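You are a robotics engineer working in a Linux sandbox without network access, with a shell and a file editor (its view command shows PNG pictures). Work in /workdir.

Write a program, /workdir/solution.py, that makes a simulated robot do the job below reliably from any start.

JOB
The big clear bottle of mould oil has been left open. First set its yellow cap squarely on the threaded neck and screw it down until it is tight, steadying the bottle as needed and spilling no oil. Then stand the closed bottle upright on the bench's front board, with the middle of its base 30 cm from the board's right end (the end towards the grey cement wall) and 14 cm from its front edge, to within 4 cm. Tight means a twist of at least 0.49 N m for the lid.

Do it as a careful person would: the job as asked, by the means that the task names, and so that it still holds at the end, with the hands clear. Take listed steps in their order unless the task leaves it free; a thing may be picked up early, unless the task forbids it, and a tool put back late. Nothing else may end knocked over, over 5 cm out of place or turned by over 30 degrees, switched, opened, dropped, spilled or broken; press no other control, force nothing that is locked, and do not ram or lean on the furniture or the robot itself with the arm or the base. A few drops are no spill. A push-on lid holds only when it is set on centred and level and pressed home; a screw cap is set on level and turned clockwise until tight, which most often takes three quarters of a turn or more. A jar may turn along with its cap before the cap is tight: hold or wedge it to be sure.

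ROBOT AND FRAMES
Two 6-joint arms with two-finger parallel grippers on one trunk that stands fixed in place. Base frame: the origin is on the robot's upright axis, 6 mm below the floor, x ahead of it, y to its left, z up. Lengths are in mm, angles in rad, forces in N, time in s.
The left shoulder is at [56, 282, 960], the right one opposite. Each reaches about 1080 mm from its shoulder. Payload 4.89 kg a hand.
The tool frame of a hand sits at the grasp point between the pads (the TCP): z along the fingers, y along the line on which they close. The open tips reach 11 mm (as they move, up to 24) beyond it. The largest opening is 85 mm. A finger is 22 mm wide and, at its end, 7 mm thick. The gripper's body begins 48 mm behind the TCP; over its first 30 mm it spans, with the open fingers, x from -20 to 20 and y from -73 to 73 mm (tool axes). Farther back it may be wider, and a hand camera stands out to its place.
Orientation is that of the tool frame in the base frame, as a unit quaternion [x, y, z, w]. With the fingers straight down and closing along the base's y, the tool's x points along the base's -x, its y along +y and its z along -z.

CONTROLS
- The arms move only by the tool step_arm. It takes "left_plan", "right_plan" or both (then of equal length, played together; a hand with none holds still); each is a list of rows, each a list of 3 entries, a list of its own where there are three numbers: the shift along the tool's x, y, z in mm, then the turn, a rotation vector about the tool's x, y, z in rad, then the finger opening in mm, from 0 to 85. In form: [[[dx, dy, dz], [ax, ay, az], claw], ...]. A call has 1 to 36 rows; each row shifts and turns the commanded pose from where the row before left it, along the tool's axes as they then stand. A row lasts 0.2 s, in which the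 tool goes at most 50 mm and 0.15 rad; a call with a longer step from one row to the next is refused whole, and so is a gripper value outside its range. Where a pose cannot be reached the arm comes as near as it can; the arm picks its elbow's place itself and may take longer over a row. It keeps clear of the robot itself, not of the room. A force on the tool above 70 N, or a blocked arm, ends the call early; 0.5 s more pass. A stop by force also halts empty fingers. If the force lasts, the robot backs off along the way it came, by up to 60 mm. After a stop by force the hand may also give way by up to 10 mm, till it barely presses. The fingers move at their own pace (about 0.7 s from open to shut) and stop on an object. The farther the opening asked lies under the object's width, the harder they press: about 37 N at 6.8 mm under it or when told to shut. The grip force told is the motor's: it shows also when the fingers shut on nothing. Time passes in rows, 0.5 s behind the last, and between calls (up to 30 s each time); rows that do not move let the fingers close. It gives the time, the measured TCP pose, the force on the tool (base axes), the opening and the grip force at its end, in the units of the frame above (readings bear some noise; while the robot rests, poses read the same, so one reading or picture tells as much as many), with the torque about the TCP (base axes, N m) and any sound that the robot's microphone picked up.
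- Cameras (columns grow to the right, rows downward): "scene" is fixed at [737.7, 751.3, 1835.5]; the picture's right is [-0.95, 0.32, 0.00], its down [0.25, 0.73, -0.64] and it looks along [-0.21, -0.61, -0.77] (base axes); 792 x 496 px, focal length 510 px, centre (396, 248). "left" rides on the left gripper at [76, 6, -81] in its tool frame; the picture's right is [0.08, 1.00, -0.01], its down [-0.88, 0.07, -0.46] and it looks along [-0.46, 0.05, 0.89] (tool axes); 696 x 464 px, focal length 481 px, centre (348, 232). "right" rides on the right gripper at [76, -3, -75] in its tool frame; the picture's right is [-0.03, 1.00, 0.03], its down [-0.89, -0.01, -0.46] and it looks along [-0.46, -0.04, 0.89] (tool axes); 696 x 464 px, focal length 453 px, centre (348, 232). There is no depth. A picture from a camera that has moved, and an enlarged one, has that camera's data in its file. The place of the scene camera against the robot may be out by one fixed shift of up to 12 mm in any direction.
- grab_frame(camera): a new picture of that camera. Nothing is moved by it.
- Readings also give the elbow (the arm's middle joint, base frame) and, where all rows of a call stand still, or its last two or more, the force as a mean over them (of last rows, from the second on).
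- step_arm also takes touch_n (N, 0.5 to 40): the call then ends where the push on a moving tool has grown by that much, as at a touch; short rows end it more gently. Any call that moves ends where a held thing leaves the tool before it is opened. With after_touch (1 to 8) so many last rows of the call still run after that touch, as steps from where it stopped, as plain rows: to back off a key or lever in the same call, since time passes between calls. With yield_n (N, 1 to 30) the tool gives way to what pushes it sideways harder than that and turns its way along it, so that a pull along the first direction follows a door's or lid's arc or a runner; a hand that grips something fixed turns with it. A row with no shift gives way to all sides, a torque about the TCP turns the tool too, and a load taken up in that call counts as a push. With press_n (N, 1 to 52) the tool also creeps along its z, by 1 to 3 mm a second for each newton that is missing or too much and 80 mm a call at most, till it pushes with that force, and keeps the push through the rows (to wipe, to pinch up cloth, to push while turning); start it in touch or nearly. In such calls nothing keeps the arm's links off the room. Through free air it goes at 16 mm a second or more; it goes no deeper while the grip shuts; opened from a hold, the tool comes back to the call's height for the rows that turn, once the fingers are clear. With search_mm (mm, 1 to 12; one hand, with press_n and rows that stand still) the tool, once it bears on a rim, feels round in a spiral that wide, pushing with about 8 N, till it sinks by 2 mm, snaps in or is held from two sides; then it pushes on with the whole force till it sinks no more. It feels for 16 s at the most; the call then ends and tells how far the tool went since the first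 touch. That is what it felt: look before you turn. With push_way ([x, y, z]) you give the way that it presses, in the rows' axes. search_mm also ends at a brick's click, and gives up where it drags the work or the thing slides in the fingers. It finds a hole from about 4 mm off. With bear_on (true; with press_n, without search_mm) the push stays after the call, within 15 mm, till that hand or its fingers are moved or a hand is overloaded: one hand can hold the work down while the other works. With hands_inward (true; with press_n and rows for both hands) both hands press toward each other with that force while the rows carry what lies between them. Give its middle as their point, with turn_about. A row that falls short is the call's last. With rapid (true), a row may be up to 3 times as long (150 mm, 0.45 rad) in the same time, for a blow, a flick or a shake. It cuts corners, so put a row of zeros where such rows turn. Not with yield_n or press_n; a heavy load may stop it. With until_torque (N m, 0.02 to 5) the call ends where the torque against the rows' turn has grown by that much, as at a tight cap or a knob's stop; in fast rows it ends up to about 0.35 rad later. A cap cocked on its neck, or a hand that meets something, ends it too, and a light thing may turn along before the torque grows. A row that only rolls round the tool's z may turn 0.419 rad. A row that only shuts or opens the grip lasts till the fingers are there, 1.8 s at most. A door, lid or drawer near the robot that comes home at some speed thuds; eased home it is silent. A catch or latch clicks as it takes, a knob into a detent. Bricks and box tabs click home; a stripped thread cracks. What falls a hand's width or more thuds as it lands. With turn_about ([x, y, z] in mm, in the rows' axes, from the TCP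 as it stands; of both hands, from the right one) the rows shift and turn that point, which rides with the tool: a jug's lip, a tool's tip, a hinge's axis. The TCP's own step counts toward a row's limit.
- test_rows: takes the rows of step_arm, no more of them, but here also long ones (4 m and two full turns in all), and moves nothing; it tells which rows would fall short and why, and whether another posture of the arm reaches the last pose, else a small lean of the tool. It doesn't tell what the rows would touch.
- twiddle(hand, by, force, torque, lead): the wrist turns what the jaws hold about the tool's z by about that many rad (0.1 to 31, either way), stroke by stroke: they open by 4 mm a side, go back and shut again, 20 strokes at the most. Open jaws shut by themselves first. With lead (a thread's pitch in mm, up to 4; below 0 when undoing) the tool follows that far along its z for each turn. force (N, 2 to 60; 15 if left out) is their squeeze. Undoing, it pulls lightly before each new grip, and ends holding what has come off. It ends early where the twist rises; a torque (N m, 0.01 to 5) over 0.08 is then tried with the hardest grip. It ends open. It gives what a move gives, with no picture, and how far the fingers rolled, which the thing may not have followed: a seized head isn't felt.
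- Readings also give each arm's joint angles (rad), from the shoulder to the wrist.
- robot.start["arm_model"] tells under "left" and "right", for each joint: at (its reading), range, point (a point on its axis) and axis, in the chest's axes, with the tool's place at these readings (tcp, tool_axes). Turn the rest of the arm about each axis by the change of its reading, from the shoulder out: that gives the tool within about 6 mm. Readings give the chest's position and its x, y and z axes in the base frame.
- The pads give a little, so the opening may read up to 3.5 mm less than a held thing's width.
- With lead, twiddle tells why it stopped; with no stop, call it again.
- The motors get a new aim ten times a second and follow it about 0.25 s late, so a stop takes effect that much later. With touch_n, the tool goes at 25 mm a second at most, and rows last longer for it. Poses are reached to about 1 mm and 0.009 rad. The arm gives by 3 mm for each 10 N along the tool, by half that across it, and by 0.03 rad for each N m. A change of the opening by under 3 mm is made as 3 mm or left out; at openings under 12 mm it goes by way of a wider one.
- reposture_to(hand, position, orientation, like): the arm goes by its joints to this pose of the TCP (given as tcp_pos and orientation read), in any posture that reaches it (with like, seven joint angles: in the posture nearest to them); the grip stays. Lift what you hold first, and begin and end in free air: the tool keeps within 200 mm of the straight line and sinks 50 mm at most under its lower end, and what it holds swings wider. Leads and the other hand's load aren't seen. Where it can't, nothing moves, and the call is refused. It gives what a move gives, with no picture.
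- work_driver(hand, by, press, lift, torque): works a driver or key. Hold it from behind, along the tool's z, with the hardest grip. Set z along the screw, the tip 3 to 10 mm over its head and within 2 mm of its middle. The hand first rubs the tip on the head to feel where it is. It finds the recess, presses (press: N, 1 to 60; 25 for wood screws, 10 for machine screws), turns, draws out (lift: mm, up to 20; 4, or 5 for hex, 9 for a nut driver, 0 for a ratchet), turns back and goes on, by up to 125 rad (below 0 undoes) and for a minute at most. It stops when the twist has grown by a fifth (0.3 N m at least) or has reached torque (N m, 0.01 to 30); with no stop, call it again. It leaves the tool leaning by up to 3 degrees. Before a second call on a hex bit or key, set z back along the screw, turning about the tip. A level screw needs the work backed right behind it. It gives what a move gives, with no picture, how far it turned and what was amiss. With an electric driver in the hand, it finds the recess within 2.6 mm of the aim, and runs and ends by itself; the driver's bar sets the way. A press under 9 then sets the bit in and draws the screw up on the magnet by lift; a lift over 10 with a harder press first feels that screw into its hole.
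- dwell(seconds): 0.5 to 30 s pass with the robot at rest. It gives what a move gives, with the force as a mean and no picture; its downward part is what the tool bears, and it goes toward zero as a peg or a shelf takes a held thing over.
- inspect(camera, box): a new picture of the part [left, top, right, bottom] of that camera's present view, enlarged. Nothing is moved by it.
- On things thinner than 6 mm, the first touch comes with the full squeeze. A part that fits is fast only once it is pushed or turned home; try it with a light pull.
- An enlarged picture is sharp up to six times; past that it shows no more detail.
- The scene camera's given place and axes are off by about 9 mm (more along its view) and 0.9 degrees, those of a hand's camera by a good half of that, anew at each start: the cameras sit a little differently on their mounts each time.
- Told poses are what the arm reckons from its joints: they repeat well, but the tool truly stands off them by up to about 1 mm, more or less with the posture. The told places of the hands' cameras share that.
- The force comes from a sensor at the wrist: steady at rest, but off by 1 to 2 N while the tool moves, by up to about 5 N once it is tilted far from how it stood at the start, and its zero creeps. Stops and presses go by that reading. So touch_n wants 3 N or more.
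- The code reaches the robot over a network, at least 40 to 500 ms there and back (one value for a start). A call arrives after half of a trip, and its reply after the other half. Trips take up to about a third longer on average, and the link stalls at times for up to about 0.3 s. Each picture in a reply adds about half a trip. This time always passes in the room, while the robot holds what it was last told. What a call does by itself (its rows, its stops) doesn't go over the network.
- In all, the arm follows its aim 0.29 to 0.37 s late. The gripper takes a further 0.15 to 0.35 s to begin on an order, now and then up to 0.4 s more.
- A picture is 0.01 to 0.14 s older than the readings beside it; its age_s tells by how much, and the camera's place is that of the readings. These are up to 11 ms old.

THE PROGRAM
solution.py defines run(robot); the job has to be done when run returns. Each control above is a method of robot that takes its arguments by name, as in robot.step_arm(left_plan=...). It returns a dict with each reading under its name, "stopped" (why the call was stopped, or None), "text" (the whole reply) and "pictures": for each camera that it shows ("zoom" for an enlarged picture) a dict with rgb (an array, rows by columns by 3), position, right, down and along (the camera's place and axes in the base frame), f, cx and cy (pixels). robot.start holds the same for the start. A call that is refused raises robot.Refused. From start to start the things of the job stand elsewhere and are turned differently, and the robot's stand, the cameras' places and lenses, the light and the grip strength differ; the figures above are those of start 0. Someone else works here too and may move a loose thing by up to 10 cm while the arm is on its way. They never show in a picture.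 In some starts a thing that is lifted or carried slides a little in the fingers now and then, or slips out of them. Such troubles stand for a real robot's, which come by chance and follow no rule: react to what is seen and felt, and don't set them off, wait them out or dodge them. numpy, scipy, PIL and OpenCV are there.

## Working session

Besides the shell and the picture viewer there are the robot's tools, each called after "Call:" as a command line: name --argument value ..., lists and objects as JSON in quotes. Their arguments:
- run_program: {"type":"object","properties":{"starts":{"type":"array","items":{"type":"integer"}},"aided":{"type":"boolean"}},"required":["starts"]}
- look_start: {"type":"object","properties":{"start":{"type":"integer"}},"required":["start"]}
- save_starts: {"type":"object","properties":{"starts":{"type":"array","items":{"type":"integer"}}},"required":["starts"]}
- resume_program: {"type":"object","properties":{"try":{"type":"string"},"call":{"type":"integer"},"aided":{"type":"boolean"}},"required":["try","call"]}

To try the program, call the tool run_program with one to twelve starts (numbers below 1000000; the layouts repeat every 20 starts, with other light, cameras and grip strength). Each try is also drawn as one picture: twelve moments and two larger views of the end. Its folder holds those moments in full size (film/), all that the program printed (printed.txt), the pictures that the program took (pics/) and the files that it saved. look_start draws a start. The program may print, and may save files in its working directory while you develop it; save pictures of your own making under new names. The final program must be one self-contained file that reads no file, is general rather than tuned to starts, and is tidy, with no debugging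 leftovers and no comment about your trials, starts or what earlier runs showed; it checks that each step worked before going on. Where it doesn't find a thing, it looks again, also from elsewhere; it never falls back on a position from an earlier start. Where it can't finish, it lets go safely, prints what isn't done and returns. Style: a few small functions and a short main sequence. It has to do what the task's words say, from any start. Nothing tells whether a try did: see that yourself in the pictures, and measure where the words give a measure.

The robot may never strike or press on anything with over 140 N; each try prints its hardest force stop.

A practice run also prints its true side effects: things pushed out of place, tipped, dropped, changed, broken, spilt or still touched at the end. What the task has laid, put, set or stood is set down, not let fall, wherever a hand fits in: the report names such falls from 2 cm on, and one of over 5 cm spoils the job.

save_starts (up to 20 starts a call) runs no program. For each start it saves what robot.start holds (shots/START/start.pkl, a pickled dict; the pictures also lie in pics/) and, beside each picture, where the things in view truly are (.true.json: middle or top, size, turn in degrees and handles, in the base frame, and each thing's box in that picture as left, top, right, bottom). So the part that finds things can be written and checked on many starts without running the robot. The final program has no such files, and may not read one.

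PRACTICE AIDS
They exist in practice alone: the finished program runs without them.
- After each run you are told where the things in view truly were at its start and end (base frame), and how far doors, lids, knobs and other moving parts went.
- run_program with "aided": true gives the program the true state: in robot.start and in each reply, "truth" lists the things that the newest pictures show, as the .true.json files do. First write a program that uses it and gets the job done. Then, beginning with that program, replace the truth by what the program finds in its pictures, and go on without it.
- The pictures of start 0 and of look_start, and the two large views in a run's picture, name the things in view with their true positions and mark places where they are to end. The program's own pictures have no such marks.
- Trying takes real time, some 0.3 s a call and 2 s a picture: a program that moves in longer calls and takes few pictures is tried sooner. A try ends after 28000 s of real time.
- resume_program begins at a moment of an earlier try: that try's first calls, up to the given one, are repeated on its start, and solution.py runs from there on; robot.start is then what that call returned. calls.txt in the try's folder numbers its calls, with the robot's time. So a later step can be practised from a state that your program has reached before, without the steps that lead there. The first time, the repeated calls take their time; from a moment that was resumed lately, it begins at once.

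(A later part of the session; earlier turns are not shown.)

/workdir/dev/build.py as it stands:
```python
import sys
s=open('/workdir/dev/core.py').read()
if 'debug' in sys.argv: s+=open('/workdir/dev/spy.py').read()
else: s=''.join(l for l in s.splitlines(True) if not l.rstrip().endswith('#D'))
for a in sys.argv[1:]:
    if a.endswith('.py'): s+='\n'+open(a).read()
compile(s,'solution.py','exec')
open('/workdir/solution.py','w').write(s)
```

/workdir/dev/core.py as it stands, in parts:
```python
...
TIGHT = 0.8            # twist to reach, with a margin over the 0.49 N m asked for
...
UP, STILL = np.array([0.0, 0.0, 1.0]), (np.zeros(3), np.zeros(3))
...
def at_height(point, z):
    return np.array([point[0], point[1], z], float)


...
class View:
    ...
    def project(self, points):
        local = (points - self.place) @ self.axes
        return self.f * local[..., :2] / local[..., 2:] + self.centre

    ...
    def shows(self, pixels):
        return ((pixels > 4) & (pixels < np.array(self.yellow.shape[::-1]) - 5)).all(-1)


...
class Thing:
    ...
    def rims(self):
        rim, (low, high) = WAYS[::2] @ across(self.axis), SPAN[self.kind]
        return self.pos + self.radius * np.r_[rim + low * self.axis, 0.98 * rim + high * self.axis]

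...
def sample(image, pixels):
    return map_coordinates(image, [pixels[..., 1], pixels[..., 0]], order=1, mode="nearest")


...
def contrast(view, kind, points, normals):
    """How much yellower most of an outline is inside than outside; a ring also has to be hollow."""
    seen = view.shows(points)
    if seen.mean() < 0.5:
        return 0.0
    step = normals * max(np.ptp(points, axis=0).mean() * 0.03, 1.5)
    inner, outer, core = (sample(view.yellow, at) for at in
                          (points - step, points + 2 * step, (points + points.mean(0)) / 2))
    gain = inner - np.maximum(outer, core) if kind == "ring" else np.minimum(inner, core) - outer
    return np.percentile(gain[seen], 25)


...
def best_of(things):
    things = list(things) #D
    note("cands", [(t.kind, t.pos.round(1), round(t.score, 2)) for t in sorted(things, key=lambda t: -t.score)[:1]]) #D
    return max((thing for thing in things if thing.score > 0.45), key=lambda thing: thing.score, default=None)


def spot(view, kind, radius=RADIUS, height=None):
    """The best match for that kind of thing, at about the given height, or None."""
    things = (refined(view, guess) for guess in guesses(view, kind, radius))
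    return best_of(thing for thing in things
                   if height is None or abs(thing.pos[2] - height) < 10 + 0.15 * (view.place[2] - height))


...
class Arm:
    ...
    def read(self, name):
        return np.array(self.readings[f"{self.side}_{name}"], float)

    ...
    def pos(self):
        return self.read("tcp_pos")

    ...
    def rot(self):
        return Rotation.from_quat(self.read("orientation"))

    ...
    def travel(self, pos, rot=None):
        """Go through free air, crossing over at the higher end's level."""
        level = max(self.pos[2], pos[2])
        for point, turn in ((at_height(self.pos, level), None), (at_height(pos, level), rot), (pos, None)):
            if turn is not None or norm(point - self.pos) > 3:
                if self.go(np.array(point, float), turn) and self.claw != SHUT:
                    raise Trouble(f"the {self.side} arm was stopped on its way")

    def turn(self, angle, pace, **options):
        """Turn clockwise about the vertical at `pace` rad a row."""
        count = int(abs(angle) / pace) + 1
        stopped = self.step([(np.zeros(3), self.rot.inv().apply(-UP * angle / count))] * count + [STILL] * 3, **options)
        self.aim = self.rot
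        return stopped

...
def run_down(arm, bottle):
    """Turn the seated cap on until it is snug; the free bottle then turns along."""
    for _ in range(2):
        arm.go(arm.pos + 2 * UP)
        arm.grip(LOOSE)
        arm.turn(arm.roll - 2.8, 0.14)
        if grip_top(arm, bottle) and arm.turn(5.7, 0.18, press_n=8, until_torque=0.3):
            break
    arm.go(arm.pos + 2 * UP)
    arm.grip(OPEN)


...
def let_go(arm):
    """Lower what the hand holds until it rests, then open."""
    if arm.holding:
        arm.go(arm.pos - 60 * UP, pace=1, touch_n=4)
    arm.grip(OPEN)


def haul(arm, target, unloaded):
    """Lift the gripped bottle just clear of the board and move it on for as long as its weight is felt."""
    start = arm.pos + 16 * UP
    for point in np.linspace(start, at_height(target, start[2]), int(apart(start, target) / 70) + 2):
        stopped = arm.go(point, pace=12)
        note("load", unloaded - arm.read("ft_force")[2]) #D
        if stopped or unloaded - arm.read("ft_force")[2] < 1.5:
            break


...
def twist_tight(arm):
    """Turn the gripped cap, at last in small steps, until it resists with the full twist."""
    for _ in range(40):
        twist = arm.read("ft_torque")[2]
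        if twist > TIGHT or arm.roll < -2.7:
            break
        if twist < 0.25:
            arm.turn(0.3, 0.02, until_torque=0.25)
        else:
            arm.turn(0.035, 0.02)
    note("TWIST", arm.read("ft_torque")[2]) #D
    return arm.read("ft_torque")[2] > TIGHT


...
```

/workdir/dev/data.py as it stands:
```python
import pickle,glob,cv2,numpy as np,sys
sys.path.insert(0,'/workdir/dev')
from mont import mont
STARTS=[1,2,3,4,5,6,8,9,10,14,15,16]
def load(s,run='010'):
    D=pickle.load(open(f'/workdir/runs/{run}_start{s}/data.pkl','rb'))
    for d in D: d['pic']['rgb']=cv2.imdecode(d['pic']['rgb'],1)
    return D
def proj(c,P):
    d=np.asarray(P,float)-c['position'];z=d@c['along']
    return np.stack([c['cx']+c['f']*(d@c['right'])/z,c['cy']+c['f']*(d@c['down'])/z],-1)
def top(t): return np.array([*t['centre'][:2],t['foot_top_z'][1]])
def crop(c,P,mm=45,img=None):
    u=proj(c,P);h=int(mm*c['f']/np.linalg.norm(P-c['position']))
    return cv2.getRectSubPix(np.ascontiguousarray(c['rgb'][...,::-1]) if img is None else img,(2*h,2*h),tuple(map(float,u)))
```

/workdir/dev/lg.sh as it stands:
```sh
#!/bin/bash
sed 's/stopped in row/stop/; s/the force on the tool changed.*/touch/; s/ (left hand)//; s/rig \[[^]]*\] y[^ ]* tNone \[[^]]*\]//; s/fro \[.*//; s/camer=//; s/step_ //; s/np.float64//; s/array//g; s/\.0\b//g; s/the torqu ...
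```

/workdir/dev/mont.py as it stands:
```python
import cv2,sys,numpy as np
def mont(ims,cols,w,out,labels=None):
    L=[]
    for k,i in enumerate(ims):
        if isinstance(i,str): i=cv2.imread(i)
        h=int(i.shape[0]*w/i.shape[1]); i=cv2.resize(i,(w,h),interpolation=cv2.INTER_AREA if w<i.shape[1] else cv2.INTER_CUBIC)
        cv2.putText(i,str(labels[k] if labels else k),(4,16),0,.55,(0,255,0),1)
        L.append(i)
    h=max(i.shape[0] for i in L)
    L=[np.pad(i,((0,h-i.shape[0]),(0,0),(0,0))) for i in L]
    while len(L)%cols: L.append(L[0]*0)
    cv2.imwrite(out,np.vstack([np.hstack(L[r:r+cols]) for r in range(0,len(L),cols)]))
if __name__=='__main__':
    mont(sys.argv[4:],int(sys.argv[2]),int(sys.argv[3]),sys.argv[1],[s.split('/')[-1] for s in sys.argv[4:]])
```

View /workdir/dev/a.png

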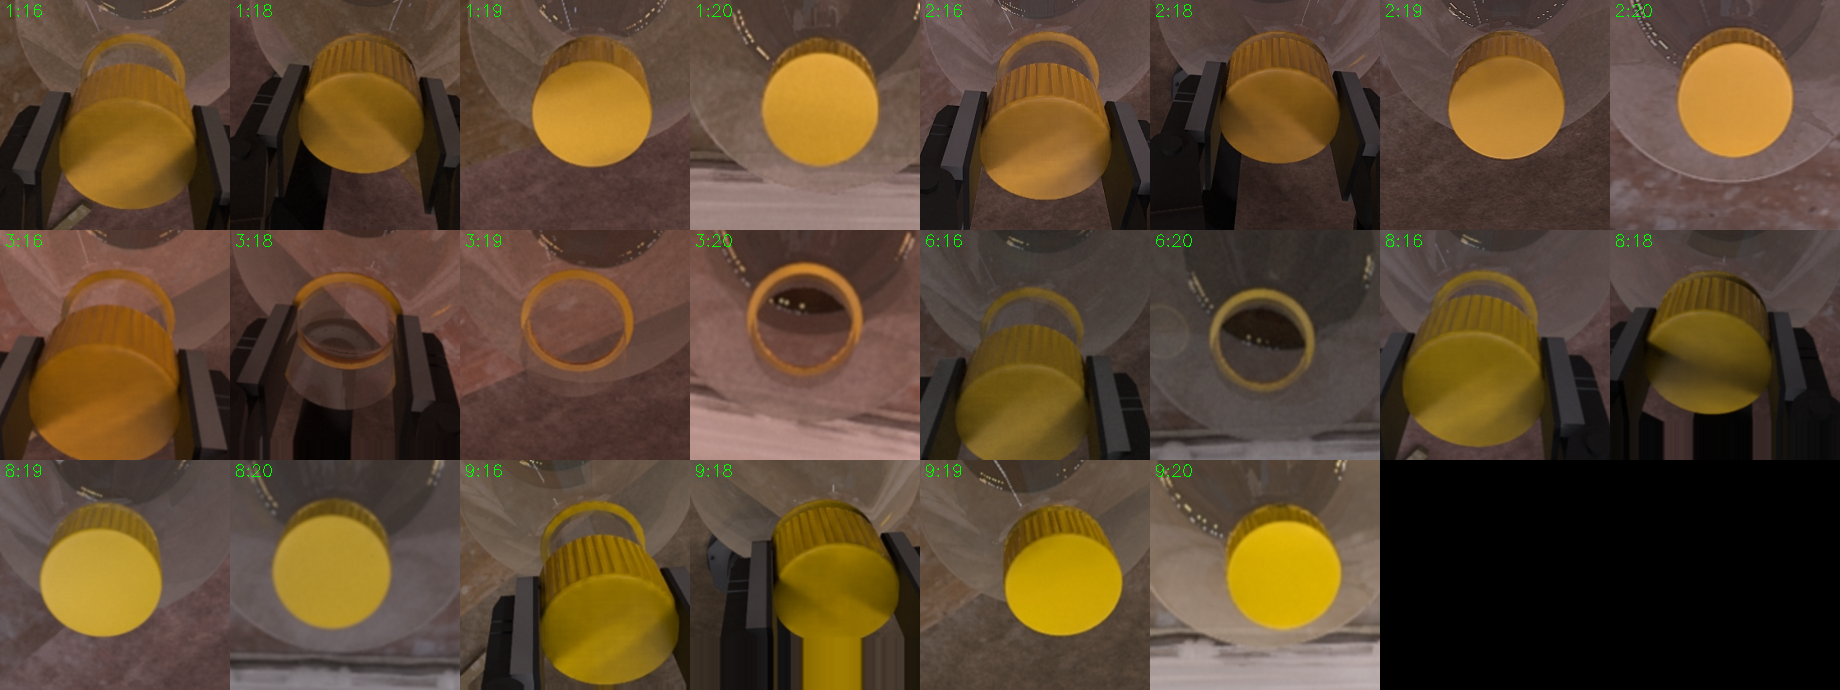

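View /workdir/runs/012_start0/pics/119_left.png

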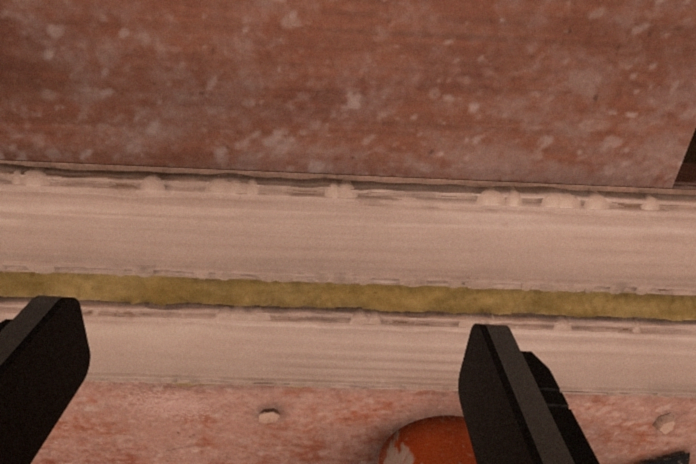

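```bash
cd /workdir/dev && python3 - <<'EOF'
from data import *
im=cv2.imread('../runs/012_start0/pics/119_left.png');print('pot',im[430:455,425:460].reshape(-1,3).mean(0))
for s in STARTS:
    D=load(s);o=[]
    for i in (9,11):
        c=crop(D[i]['pic'],top(D[i]['truth']['lid']),8).reshape(-1,3).mean(0);o.append((c.round().tolist(),round(c[1]/c[2],2)))
    print(s,o)
s=open('core.py').read()
s=s.replace('''    for _ in range(40):
        twist = arm.read("ft_torque")[2]
        if twist > TIGHT or arm.roll < -2.7:
            break
        if twist < 0.25:
            arm.turn(0.3, 0.02, until_torque=0.25)
        else:
            arm.turn(0.035, 0.02)
''','''    for _ in range(45):
        if arm.read("ft_torque")[2] > TIGHT or arm.roll < -2.7:
            break
        arm.turn(0.05, 0.02)
''').replace("Turn the gripped cap, at last in small steps, until","Turn the gripped cap in small steps until")
s=s.replace('''            haul(arm, target, unloaded)
        let_go(arm)
''','''            haul(arm, target, unloaded)
        let_go(arm)
        bottle.pos = at_height(arm.pos, bottle.pos[2])
''')
s=s.replace('''    if seen.mean() < 0.5:
        return 0.0
    step = normals * max(np.ptp(points, axis=0).mean() * 0.03, 1.5)
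''','''    step = normals * max(np.ptp(points, axis=0).mean() * 0.03, 1.5)
    red, green = (np.median(sample(view.rgb[..., plane], points - step)) for plane in (0, 1))
    if seen.mean() < 0.5 or green < 0.46 * red:
        return 0.0
''')
s=s.replace('''    return best_of(thing for thing in things
                   if height is None or abs(thing.pos[2] - height) < 10 + 0.15 * (view.place[2] - height))''',
'''    return best_of(thing for thing in things if view.shows(view.project(thing.rims())).mean() > 0.75
                   and (height is None or abs(thing.pos[2] - height) < 10 + 0.15 * (view.place[2] - height)))''')
s=s.replace("arm.turn(arm.roll - 2.8, 0.14)","arm.turn(arm.roll - 2.8, 0.3)")
s=s.replace('''        stopped = self.step([(np.zeros(3), self.rot.inv().apply(-UP * angle / count))] * count + [STILL] * 3, **options)
        self.aim = self.rot
''','''        stopped = self.step([(np.zeros(3), self.aim.inv().apply(-UP * angle / count))] * count + [STILL] * 3, **options)
        self.aim = Rotation.from_rotvec((self.rot * self.aim.inv()).as_rotvec() * UP) * self.aim
''')
s=s.replace('''            if turn is not None or norm(point - self.pos) > 3:''','''            if norm(point - self.pos) > 3 or (turn is not None and (turn * self.rot.inv()).magnitude() > 0.03):''')
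open('core.py','w').write(s)
EOF
python3 build.py debug
```

```text
pot [ 16.08571429  38.75428571 104.49028571]
1 [([44.0, 128.0, 178.0], np.float64(0.72)), ([17.0, 63.0, 89.0], np.float64(0.71))]
2 [([54.0, 129.0, 183.0], np.float64(0.71)), ([18.0, 50.0, 74.0], np.float64(0.69))]
3 [([21.0, 99.0, 161.0], np.float64(0.62)), ([7.0, 40.0, 66.0], np.float64(0.6))]
4 [([31.0, 109.0, 140.0], np.float64(0.78)), ([17.0, 56.0, 71.0], np.float64(0.78))]
5 [([1.0, 88.0, 120.0], np.float64(0.74)), ([1.0, 37.0, 50.0], np.float64(0.74))]
6 [([26.0, 92.0, 118.0], np.float64(0.78)), ([15.0, 53.0, 67.0], np.float64(0.8))]
8 [([29.0, 104.0, 132.0], np.float64(0.79)), ([14.0, 48.0, 59.0], np.float64(0.81))]
9 [([0.0, 126.0, 161.0], np.float64(0.78)), ([1.0, 50.0, 63.0], np.float64(0.79))]
10 [([14.0, 104.0, 173.0], np.float64(0.6)), ([5.0, 46.0, 79.0], np.float64(0.59))]
14 [([6.0, 123.0, 141.0], np.float64(0.87)), ([3.0, 51.0, 59.0], np.float64(0.87))]
15 [([42.0, 108.0, 150.0], np.float64(0.72)), ([18.0, 52.0, 73.0], np.float64(0.72))]
16 [([1.0, 102.0, 125.0], np.float64(0.82)), ([1.0, 48.0, 58.0], np.float64(0.83))]
```

Call:
run_program --starts '[0,1,2,6,7,8,9,11,16,17,18,19]' --aided true

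```text
start 0: the program ran to its end; ended at 100 s after 49 calls; force stops 0; side effects: none; picture: runs/013_start0/film.png
truly, at the start (base frame, mm): oil bottle middle [658.0, 486.0, 954.0], turned -85.0 degrees; right of the front board top [666.0, -445.0, 806.0], turned -88.0 degrees
truly, at the end (base frame, mm): oil bottle middle [658.0, 486.0, 954.0], turned -85.0 degrees; right of the front board top [666.0, -445.0, 806.0], turned -88.0 degrees; lid middle [648.0, 113.0, 817.0], turned -87.0 degrees; front cornice mould middle [839.0, 217.0, 822.0], turned -88.0 degrees; back cornice mould middle [999.0, 224.0, 822.0], turned -88.0 degrees
Not done: the cap is not tight and the bottle is not at its place, because the left hand cannot get above the cap.

start 1: the program ran to its end; ended at 418 s after 162 calls; force stops 0; side effects: none; picture: runs/013_start1/film.png
truly, at the start (base frame, mm): oil bottle middle [592.0, 595.0, 959.0], turned -174.0 degrees; right of the front board top [647.0, -399.0, 809.0], turned -86.0 degrees
truly, at the end (base frame, mm): oil bottle middle [643.0, -372.0, 959.0], turned -89.0 degrees; right of the front board top [647.0, -399.0, 809.0], turned -86.0 degrees; lid middle [643.0, -372.0, 1102.0], turned 176.0 degrees
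The cap is tight and the bottle stands at its place.

start 2: the program ran to its end; ended at 368 s after 138 calls; force stops 0; side effects: none; picture: runs/013_start2/film.png
truly, at the start (base frame, mm): oil bottle middle [598.0, 549.0, 939.0], turned -64.0 degrees; right of the front board top [680.0, -407.0, 793.0], turned -89.0 degrees
truly, at the end (base frame, mm): oil bottle middle [683.0, -381.0, 939.0], turned 8.0 degrees; right of the front board top [680.0, -407.0, 793.0], turned -89.0 degrees; lid middle [683.0, -381.0, 1079.0], turned 179.0 degrees
The cap is tight and the bottle stands at its place.

start 6: the program ran to its end; ended at 113 s after 50 calls; force stops 0; side effects: none; picture: runs/013_start6/film.png
truly, at the start (base frame, mm): oil bottle middle [662.0, 469.0, 926.0], turned -117.0 degrees; right of the front board top [676.0, -361.0, 785.0], turned -87.0 degrees
truly, at the end (base frame, mm): oil bottle middle [662.0, 469.0, 926.0], turned -117.0 degrees; right of the front board top [676.0, -361.0, 785.0], turned -87.0 degrees; lid middle [657.0, 182.0, 795.0], turned -89.0 degrees; front cornice mould middle [841.0, 284.0, 801.0], turned -87.0 degrees; back cornice mould middle [997.0, 292.0, 801.0], turned -87.0 degrees
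Not done: the cap is not tight and the bottle is not at its place, because the left hand cannot get above the cap.

start 7: the program ran to its end; ended at 404 s after 137 calls; force stops 0; side effects: none; picture: runs/013_start7/film.png
truly, at the start (base frame, mm): oil bottle middle [557.0, 563.0, 943.0], turned 122.0 degrees; right of the front board top [658.0, -344.0, 791.0], turned -84.0 degrees
truly, at the end (base frame, mm): oil bottle middle [655.0, -314.0, 943.0], turned 146.0 degrees; right of the front board top [658.0, -344.0, 791.0], turned -84.0 degrees; lid middle [655.0, -314.0, 1088.0], turned -170.0 degrees
The cap is tight and the bottle stands at its place.

start 8: the program ran to its end; ended at 92 s after 50 calls; force stops 0; side effects: none; picture: runs/013_start8/film.png
truly, at the start (base frame, mm): oil bottle middle [633.0, 377.0, 962.0], turned 69.0 degrees; right of the front board top [662.0, -479.0, 809.0], turned -90.0 degrees
truly, at the end (base frame, mm): oil bottle middle [633.0, 377.0, 962.0], turned 69.0 degrees; right of the front board top [662.0, -479.0, 809.0], turned -90.0 degrees; lid middle [672.0, 64.0, 820.0], turned -85.0 degrees; front cornice mould middle [863.0, 175.0, 825.0], turned -90.0 degrees; back cornice mould middle [1023.0, 176.0, 825.0], turned -90.0 degrees
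Not done: the cap is not tight and the bottle is not at its place, because the left hand cannot get above the cap.

start 9: the program ran to its end; ended at 386 s after 138 calls; force stops 0; side effects: none; picture: runs/013_start9/film.png
truly, at the start (base frame, mm): oil bottle middle [718.0, 483.0, 926.0], turned 178.0 degrees; right of the front board top [656.0, -478.0, 777.0], turned -94.0 degrees
truly, at the end (base frame, mm): oil bottle middle [662.0, -441.0, 926.0], turned 151.0 degrees; right of the front board top [656.0, -478.0, 777.0], turned -94.0 degrees; lid middle [662.0, -441.0, 1068.0], turned 147.0 degrees
The cap is tight and the bottle stands at its place.

start 11: the program ran to its end; ended at 370 s after 151 calls; force stops 0; side effects: none; picture: runs/013_start11/film.png
truly, at the start (base frame, mm): oil bottle middle [724.0, 431.0, 957.0], turned 63.0 degrees; right of the front board top [625.0, -539.0, 805.0], turned -97.0 degrees
truly, at the end (base frame, mm): oil bottle middle [625.0, -510.0, 957.0], turned 128.0 degrees; right of the front board top [625.0, -539.0, 805.0], turned -97.0 degrees; lid middle [625.0, -510.0, 1101.0], turned 154.0 degrees
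The cap is tight and the bottle stands at its place.

start 16: the program ran to its end; ended at 94 s after 50 calls; force stops 0; side effects: none; picture: runs/013_start16/film.png
truly, at the start (base frame, mm): oil bottle middle [589.0, 622.0, 972.0], turned 168.0 degrees; right of the front board top [650.0, -384.0, 815.0], turned -84.0 degrees
truly, at the end (base frame, mm): oil bottle middle [589.0, 622.0, 972.0], turned 168.0 degrees; right of the front board top [650.0, -384.0, 815.0], turned -84.0 degrees; lid middle [601.0, 184.0, 826.0], turned -81.0 degrees; front cornice mould middle [788.0, 303.0, 832.0], turned -84.0 degrees; back cornice mould middle [951.0, 319.0, 832.0], turned -84.0 degrees
Not done: the cap is not tight and the bottle is not at its place, because the left hand cannot get above the cap.

start 17: the program ran to its end; ended at 99 s after 50 calls; force stops 0; side effects: none; picture: runs/013_start17/film.png
truly, at the start (base frame, mm): oil bottle middle [528.0, 489.0, 972.0], turned -9.0 degrees; right of the front board top [706.0, -383.0, 815.0], turned -83.0 degrees
truly, at the end (base frame, mm): oil bottle middle [528.0, 489.0, 972.0], turned -9.0 degrees; right of the front board top [706.0, -383.0, 815.0], turned -83.0 degrees; lid middle [635.0, 171.0, 825.0], turned -85.0 degrees; front cornice mould middle [832.0, 308.0, 831.0], turned -83.0 degrees
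Not done: the cap is not tight and the bottle is not at its place, because the left hand cannot get above the cap.

start 18: the program ran to its end; ended at 93 s after 49 calls; force stops 0; side effects: none; picture: runs/013_start18/film.png
truly, at the start (base frame, mm): oil bottle middle [554.0, 471.0, 929.0], turned 39.0 degrees; right of the front board top [679.0, -367.0, 779.0], turned -85.0 degrees
truly, at the end (base frame, mm): oil bottle middle [554.0, 471.0, 929.0], turned 39.0 degrees; right of the front board top [679.0, -367.0, 779.0], turned -85.0 degrees; lid middle [622.0, 172.0, 789.0], turned -80.0 degrees; front cornice mould middle [819.0, 287.0, 795.0], turned -85.0 degrees; back cornice mould middle [975.0, 301.0, 795.0], turned -85.0 degrees
Not done: the cap is not tight and the bottle is not at its place, because the left hand cannot get above the cap.

start 19: the program ran to its end; ended at 436 s after 162 calls; force stops 0; side effects: none; picture: runs/013_start19/film.png
truly, at the start (base frame, mm): oil bottle middle [541.0, 522.0, 924.0], turned -65.0 degrees; right of the front board top [697.0, -368.0, 774.0], turned -85.0 degrees
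truly, at the end (base frame, mm): oil bottle middle [698.0, -330.0, 924.0], turned -79.0 degrees; right of the front board top [697.0, -368.0, 774.0], turned -85.0 degrees; lid middle [698.0, -330.0, 1067.0], turned 178.0 degrees
The cap is tight and the bottle stands at its place.
```

```bash
cd /workdir/dev; ./lg.sh 013_start8 | sed -n '/goal/,$p' | head -34;  ./lg.sh 013_start2 | sed -n '/^[0-9]* r .*z\[0.6/,/TWIST/p' | head -30; for s in 1 2 7 9 11 19; do echo == $s; ./lg.sh 013_start$s | grep -E "SEAT|RETRY|TWIST|heard|left the|reach"; done
```

```text
   # goal [ 648.41 -450.99  815.75]
20 l t47.2 n15 [560.7,79.6,1226.3] z[ 0.01 -0.  ] q0.38 F[-0.2,0,-0.3] T-0.03 w85.1/0  
21 l t48.7 n4 [560,79.8,1219.5] z[-0.  0.] q0.37 F[-0.3,-0.4,0] T0 w85.1/0  
22 grab_ left oil [633,377,962] y69 t0 [809,1115]  lid [672,64,820] y-85 t0 [809,830]
   # cands [('cap', ([692.3,  59.7, 778.3]), (0.75))]
23 l t51.7 n9 [691.9,59.4,1219.7] z[-0.  0.] q0.33 F[-0.6,0,0] T-0.04 w85.1/0.1  
24 l t55.4 n15 [693.3,59.2,918.1] z[ 0. -0.] q0.33 F[-0.2,0.1,-0.3] T-0.04 w85.1/0  
25 grab_ left oil [633,377,962] y69 t0 [809,1115]  lid [672,64,820] y-85 t0 [809,830] 
   # cands []
26 l t57.4 n4 [692.6,60.4,898.7] z[ 0. -0.] q0.33 F[-0.3,-0.3,0.3] T-0.02 w85.1/0.2  
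27 grab_ left oil [633,377,962] y69 t0 [809,1115]  lid [672,64,820] y-85 t0 [809,830] 
   # cands []
28 l t60.1 n8 [692.3,60.2,1007.9] z[ 0. -0.] q0.33 F[0,-0.2,0] T-0.03 w85.1/0.1  
29 l t61.9 n5 [652.4,59.2,1008.6] z[-0.01  0.01] q0.36 F[0.3,-0.5,-0.6] T-0.01 w85.1/0  
30 grab_ left oil [633,377,962] y69 t0 [809,1115]  lid [672,64,820] y-85 t0 [809,830] 
   # cands [('cap', ([670.9,  63.3, 825. ]), (0.95))]
   # again cap [682.9  61.9 778.3] [670.9  63.3 825. ]
31 l t63.9 n5 [682.9,61.7,1008.3] z[0.01 0.01] q0.33 F[-0.5,-0.4,0.1] T-0.01 w85.1/0.1  
32 l t66.2 n8 [682.2,60.7,898.8] z[ 0. -0.] q0.34 F[-0.5,-0.5,0.2] T0 w85.1/0.1  
33 grab_ left oil [633,377,962] y69 t0 [809,1115]  lid [672,64,820] y-85 t0 [809,830] 
   # cands []
34 l t69 n8 [682.6,61.7,1007.7] z[-0. -0.] q0.33 F[-0.3,-0.4,-0.8] T-0.03 w85.1/0  
35 l t70.7 n5 [643,61.8,1008.7] z[-0. -0.] q0.35 F[0.4,0,0] T-0.03 w85.1/0  
36 grab_ left oil [633,377,962] y69 t0 [809,1115]  lid [672,64,820] y-85 t0 [809,830] 
   # cands [('cap', ([671.1,  63.6, 825.3]), (0.95))]
   # again cap [684.8  61.8 778.3] [671.1  63.6 825.3]
37 l t72.8 n5 [684.8,62,1008.7] z[-0.01  0.01] q0.34 F[-0.2,-0.7,-0.3] T-0.03 w85.1/0.1  
38 l t75.1 n8 [685.2,62,898.3] z[ 0. -0.] q0.33 F[0,-0.2,0.7] T-0.02 w85.1/0  
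39 grab_ left oil [633,377,962] y69 t0 [809,1115]  lid [672,64,820] y-85 t0 [809,830] 
   # cands []
40 l t77.9 n8 [685.3,61.2,1008.2] z[0.   0.01] q0.33 F[0,-0.4,-0.2] T-0.02 w85.1/0.1  
41 l t79.6 n5 [644.9,61.9,1008.2] z[-0. -0.] q0.36 F[0.3,-0.8,-0.3] T-0.01 w85.1/0  
42 grab_ left oil [633,377,962] y69 t0 [809,1115]  lid [672,64,820] y-85 t0 [809,830] 
   # cands [('cap', ([670.8,  63.3, 825.3]), (0.96))]
85 r t233.7 n22 [554,-42.6,1241.1] z[0.66 0.66] q-0.21 F[1.9,3.8,-0.8] T-0.22 w85.2/0  
86 r t236.2 n9 [554.1,-42.6,1094.9] z[0.66 0.67] q-0.21 F[2.3,4.1,-0.5] T-0.2 w85.2/0.2  
87 r t242.9 n30 [640.5,44,1051.1] z[0.67 0.66] q-0.15 F[2.2,4.7,-0.5] T-0.29 w85.2/0 touch=8 
88 r t245.3 n3 [640.1,43.9,1056.2] z[0.67 0.67] q-0.15 F[2.8,6.7,10.9] T-0.13 w63.6/30  
89 l t247.4 n6 [644.4,46.6,1090.1] z[-0. -0.] q-0.27 F[2.6,-2.7,-0.2] T0.27 w38.4/30.7  
90 l t249.3 n6 [644.6,46.1,1090] z[-0. -0.] q-0.32 F[1.6,-2.2,0.2] T0.33 w38.4/31.1  
91 l t251.3 n6 [644.1,46,1090] z[ 0. -0.] q-0.36 F[2.1,-3.7,-0.3] T0.4 w38.4/30.8  
92 l t253.8 n6 [643.6,45.9,1090] z[-0.   -0.01] q-0.41 F[2.6,-4.4,0.1] T0.38 w38.4/30.7  
93 l t255.7 n6 [643.7,45.9,1089.9] z[-0. -0.] q-0.46 F[-0.8,-3.5,0.3] T0.53 w38.4/30.2  
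94 l t257.6 n6 [643.6,46,1089.9] z[-0.01 -0.  ] q-0.50 F[-0.5,-3.3,-0.2] T0.58 w38.4/30.1  
95 l t259.6 n6 [643.6,46.2,1089.8] z[-0.01 -0.  ] q-0.56 F[-0.6,-3,-0.2] T0.68 w38.4/30.4  
96 l t261.5 n6 [643.6,46.1,1089.8] z[-0. -0.] q-0.60 F[1.5,-2.3,-0.3] T0.73 w38.4/30.3  
97 l t263.4 n6 [643.7,46,1089.7] z[-0. -0.] q-0.65 F[0.7,-5.8,0] T0.85 w38.4/30.6  
   # TWIST 0.85
99 r t268.9 n8 [559,-46.4,1087.5] z[0.63 0.68] q-0.23 F[2.6,4.9,-1.2] T-0.24 w85.2/0.1  
100 l t270.3 n36 [643.5,46.8,1089.7] z[-0. -0.] q-0.68 F[-0.3,-0.6,-0.1] T0 w38.4/30.4 touch=4 stop 4: touch
101 l t272.2 n3 [643.5,46.9,1089.7] z[-0. -0.] q-0.68 F[0.1,-0.7,-0.2] T0 w85.2/0.1  
102 l t275.2 n11 [643.6,47,1279.7] z[ 0. -0.] q-0.66 F[0.2,-0.3,-0.8] T-0.01 w85.2/0  
103 l t279.9 n20 [428.9,429,1280.8] z[-0. -0.] q-0.39 F[0.3,-1.1,-0.4] T-0.02 w85.2/0.1  
104 r t282 n7 [559.2,-46.4,1183.7] z[0.66 0.66] q-0.21 F[2.6,4.4,-1.5] T-0.21 w85.2/0.1  
105 r t286.5 n19 [644,47.8,1183.1] z[ 0. -0.] q0.49 F[0,0.1,0.3] T0.01 w85.2/0  
106 grab_ right oil [643,48,939] y8 t0 [793,1085]  lid [643,48,1079] y179 t0 [1069,1089]
   # cands [('closed', ([ 638. ,   47.8, 1074.5]), (0.91))]
   # again closed [ 641.6   48.7 1063.3] [ 638.    47.8 1074.5]
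107 r t288.2 n6 [643.7,47,1234.5] z[0.01 0.01] q0.50 F[0.6,-0.2,-0.2] T0.01 w85.2/0.1  right hand out of reach,approached as far as the arm can: row 3 (row 3: joint 3 at 
108 r t289.2 n4 [642.7,46.2,1236.4] z[0.01 0.01] q0.50 F[0.6,0.3,0] T0 w85.2/0.1  right hand out of reach,approached as far as the arm can: row 1 (row 1: joint 3 at its e
109 r t290.1 n4 [641.2,45.6,1239.3] z[0.01 0.01] q0.50 F[0.6,0.1,0] T0.01 w85.2/0  right hand out of reach,approached as far as the arm can: row 1 (row 1: joint 3 at its 
110 grab_ right oil [643,48,939] y8 t0 [793,1085]  lid [643,48,1079] y179 t0 [1069,1089]
   # cands [('closed', ([ 638.2,   48.1, 1074.9]), (0.91))]
111 r t295.3 n20 [637.4,48.1,1238.6] z[0.   0.01] q-1.00 F[0.6,-0.1,-0.1] T0.01 w85.2/0  
== 1
   # SEAT [0 0] lip [-0.3  0.2 24.2] at [  0.3  -0.1 -11. ]
   # TWIST 0.86
121 r t324 n6 [624.8,49,1248.7] z[-0.    0.01] q0.51 F[-0.3,0.6,-0.2] T0 w85.1/0  right hand out of reach,approached as far as the arm can: row 2 (row 2: joint 3 at its e
122 r t324.9 n5 [623.8,49.4,1250.5] z[0.   0.01] q0.51 F[-0.7,0.2,-0.4] T0 w85.1/0.1  right hand out of reach,approached as far as the arm can: row 1 (row 1: joint 3 at i
123 r t325.8 n5 [622.9,48.5,1252] z[0.   0.01] q0.50 F[-0.2,0.3,0.1] T-0.02 w85.1/0  right hand out of reach,approached as far as the arm can: row 1 (row 1: joint 3 at it
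125 r t328.9 n20 [624.8,50.6,1250.7] z[0.01 0.01] q-0.37 F[-0.5,-0.1,0.3] T-0.01 w85.1/0.1  right hand out of reach,approached as far as the arm can: row 10 (row 10: join
133 r t348.3 n5 [625.7,53.7,1244.9] z[0.01 0.  ] q0.51 F[-0.6,0.1,0.3] T-0.01 w85.1/0  right hand out of reach,approached as far as the arm can: row 2 (row 2: joint 3 at 
136 r t360.7 n26 [622.2,40.5,1257.5] z[0. 0.] q0.50 F[-0.4,-0.1,0.3] T-0.02 w85.1/0  right hand out of reach,approached as far as the arm can: row 22 (row 22: joint 3 at 
== 2
   # SEAT [0 0] lip [-0.7  0.1 24. ] at [-0.5 -0.4 -9.3]
   # TWIST 0.85
107 r t288.2 n6 [643.7,47,1234.5] z[0.01 0.01] q0.50 F[0.6,-0.2,-0.2] T0.01 w85.2/0.1  right hand out of reach,approached as far as the arm can: row 3 (row 3: joint 3 at 
108 r t289.2 n4 [642.7,46.2,1236.4] z[0.01 0.01] q0.50 F[0.6,0.3,0] T0 w85.2/0.1  right hand out of reach,approached as far as the arm can: row 1 (row 1: joint 3 at its e
109 r t290.1 n4 [641.2,45.6,1239.3] z[0.01 0.01] q0.50 F[0.6,0.1,0] T0.01 w85.2/0  right hand out of reach,approached as far as the arm can: row 1 (row 1: joint 3 at its 
122 r t327.1 n26 [643.2,42.8,1238.2] z[0.01 0.  ] q0.49 F[0.7,-0.3,0.1] T0 w85.2/0.1  right hand out of reach,approached as far as the arm can: row 23 (row 23: joint 3 at
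== 7
   # SEAT [0 0] lip [ 0.6  0.  24.2] at [ -0.3   0.2 -11.6]
   # TWIST 0.81
== 9
5 l t12.6 n9 [690.8,490.4,1348.8] z[0. 0.] q-0.32 F[0,-0.1,0.1] T0 w85.3/0.1  left hand out of reach,approached as far as the arm can: row 5 (row 5: joint 3 at its end (1
   # SEAT [0 0] lip [-0.5  0.7 24. ] at [ -1.1  -0.9 -11.4]
   # TWIST 0.9
101 l t287.8 n11 [691.3,50,1252.1] z[ 0. -0.] q-0.77 F[-0.6,0.6,0.6] T0.02 w85.3/0.1  left hand out of reach,approached as far as the arm can: row 7 (row 7: joint 3 at it
106 r t301.2 n6 [691.4,49.1,1180.4] z[ 0.01 -0.  ] q0.47 F[-0.1,0.9,-0.1] T-0.01 w85.3/0.1  right hand out of reach,approached as far as the arm can: row 1 (row 1: joint 
107 r t302.2 n6 [690.4,48.4,1184] z[0.01 0.  ] q0.47 F[0.1,0.5,-0.8] T-0.01 w85.3/0.1  right hand out of reach,approached as far as the arm can: row 1 (row 1: joint 3 at 
108 r t303.8 n6 [689.7,48.1,1186.7] z[0.01 0.  ] q0.47 F[-0.2,0.2,0] T0.01 w85.3/0.1  right hand out of reach,approached as far as the arm can: row 1 (row 1: joint 3 at i
110 r t306.9 n20 [689.9,48.6,1185.8] z[0.01 0.01] q-0.28 F[-0.4,0.3,0.3] T0 w85.3/0.2  right hand out of reach,approached as far as the arm can: row 9 (row 9: joint 3 at 
118 r t327.3 n5 [692.6,51.1,1177.6] z[0. 0.] q0.47 F[0,0.5,-0.2] T-0.01 w85.3/0  right hand out of reach,approached as far as the arm can: row 1 (row 1: joint 3 at its en
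121 r t340.4 n27 [677.3,16.8,1221.8] z[0. 0.] q0.43 F[-0.3,0.4,0.3] T0.01 w85.3/0.1  right hand out of reach,approached as far as the arm can: row 21 (row 21: joint 3 at 
== 11
6 l t13.7 n9 [694.3,443.5,1349.1] z[0. 0.] q-0.25 F[-0.3,0.1,0.2] T0 w85.2/0.1  left hand out of reach,approached as far as the arm can: row 5 (row 5: joint 3 at its end 
   # SEAT [0 0] lip [-0.7  0.1 23.8] at [ -0.1   0.  -10.6]
   # TWIST 0.85
101 l t269 n10 [685.1,50.3,1260.2] z[ 0.01 -0.  ] q-0.73 F[0.1,0.1,1.9] T0 w84.8/0.1  left hand out of reach,approached as far as the arm can: row 6 (row 6: joint 3 at it
105 r t281.3 n4 [682.9,47.2,1204.2] z[0.03 0.01] q0.46 F[-0.1,0.7,0.1] T0.01 w85.2/0.1  right hand out of reach,approached as far as the arm can: row 1 (row 1: joint 3 at
107 r t282.6 n6 [681.8,46.6,1207.2] z[0.03 0.01] q0.46 F[-0.2,0.2,-0.1] T0.01 w85.2/0  right hand out of reach,approached as far as the arm can: row 1 (row 1: joint 3 at 
108 r t283.4 n6 [680.8,46.1,1208.1] z[0.03 0.01] q0.46 F[-0.3,0.2,-0.1] T0 w85.2/0  right hand out of reach,approached as far as the arm can: row 1 (row 1: joint 3 at its
109 r t284.3 n6 [680.6,44.6,1209.7] z[0.03 0.01] q0.45 F[-0.1,0.5,0] T0.01 w85.2/0.1  right hand out of reach,approached as far as the arm can: row 1 (row 1: joint 3 at i
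111 r t286.5 n19 [680.9,45.9,1208.6] z[0.03 0.02] q0.05 F[-0.4,0.1,0.4] T0.01 w85.2/0.1  right hand out of reach,approached as far as the arm can: row 6 (row 6: joint 3 a
116 r t299.9 n5 [686.1,49.9,1183.5] z[0. 0.] q1.97 F[-0.2,0.2,0.1] T0.02 w85.2/0.1  right hand out of reach,approached as far as the arm can: row 2 (row 2: joint 3 at its
117 r t302.1 n20 [684.9,49.1,1188.4] z[0.01 0.01] q1.42 F[0,0,-0.3] T0.01 w85.2/0.1  right hand out of reach,approached as far as the arm can: row 8 (row 8: joint 3 at it
118 r t303.8 n14 [684.4,48.3,1191.5] z[0.01 0.  ] q1.07 F[-0.5,0.2,0] T0 w85.2/0  right hand out of reach,approached as far as the arm can: row 5 (row 5: joint 3 at its e
120 r t305.3 n10 [682.8,47.7,1194.6] z[0.01 0.  ] q1.03 F[-0.2,0.2,-0.4] T0.01 w85.2/0.1  right hand out of reach,approached as far as the arm can: row 2 (row 2: joint 3 
124 r t318.6 n27 [665.6,-9.8,1251.4] z[0. 0.] q0.41 F[-0.4,0,-0.2] T0.03 w85.2/0.1  right hand out of reach,approached as far as the arm can: row 20 (row 20: joint 3 at i
125 r t319.6 n6 [670.3,4.4,1238.4] z[0. 0.] q0.43 F[-0.1,0,0.3] T0.02 w85.2/0.1  right hand out of reach,approached as far as the arm can: row 2 (row 2: joint 3 at its en
127 r t320.9 n5 [670.1,6.3,1238.5] z[0.01 0.  ] q0.43 F[-0.2,0,-0.2] T0.02 w85.2/0  right hand out of reach,approached as far as the arm can: row 1 (row 1: joint 3 at its
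128 r t321.9 n6 [673.5,16.5,1228.4] z[0.01 0.  ] q0.44 F[-0.4,0,0.2] T0.01 w85.2/0.1  right hand out of reach,approached as far as the arm can: row 2 (row 2: joint 3 at i
130 r t323.2 n5 [674.4,18.3,1227.5] z[0.01 0.01] q0.44 F[0,0.3,0.2] T0.01 w85.2/0  right hand out of reach,approached as far as the arm can: row 1 (row 1: joint 3 at its 
131 r t324 n5 [676.2,25.4,1221.3] z[0.01 0.01] q0.45 F[-0.1,0.1,0.5] T0.03 w85.2/0  right hand out of reach,approached as far as the arm can: row 1 (row 1: joint 3 at its
133 r t325.2 n4 [676.5,26.6,1221.1] z[0.02 0.01] q0.45 F[0,0.3,0.4] T0.01 w85.2/0.2  right hand out of reach,approached as far as the arm can: row 1 (row 1: joint 3 at it
134 r t326.1 n5 [677.8,30.7,1215.7] z[0.01 0.01] q0.46 F[-0.1,0.1,0] T0.02 w85.2/0.1  right hand out of reach,approached as far as the arm can: row 1 (row 1: joint 3 at i
== 19
   # SEAT [0 0] lip [-0.4  0.1 24.5] at [-0.2 -0.5  0.1]
   # SEAT [0 0] lip [-0.2 -0.  24. ] at [ -0.   -0.2 -11.3]
   # TWIST 0.82
129 r t344.1 n20 [630.8,51.3,1240.9] z[-0.    0.01] q0.13 F[-0.1,-0.5,0.3] T-0.01 w84.8/0  right hand out of reach,approached as far as the arm can: row 6 (row 6: joint 3
```

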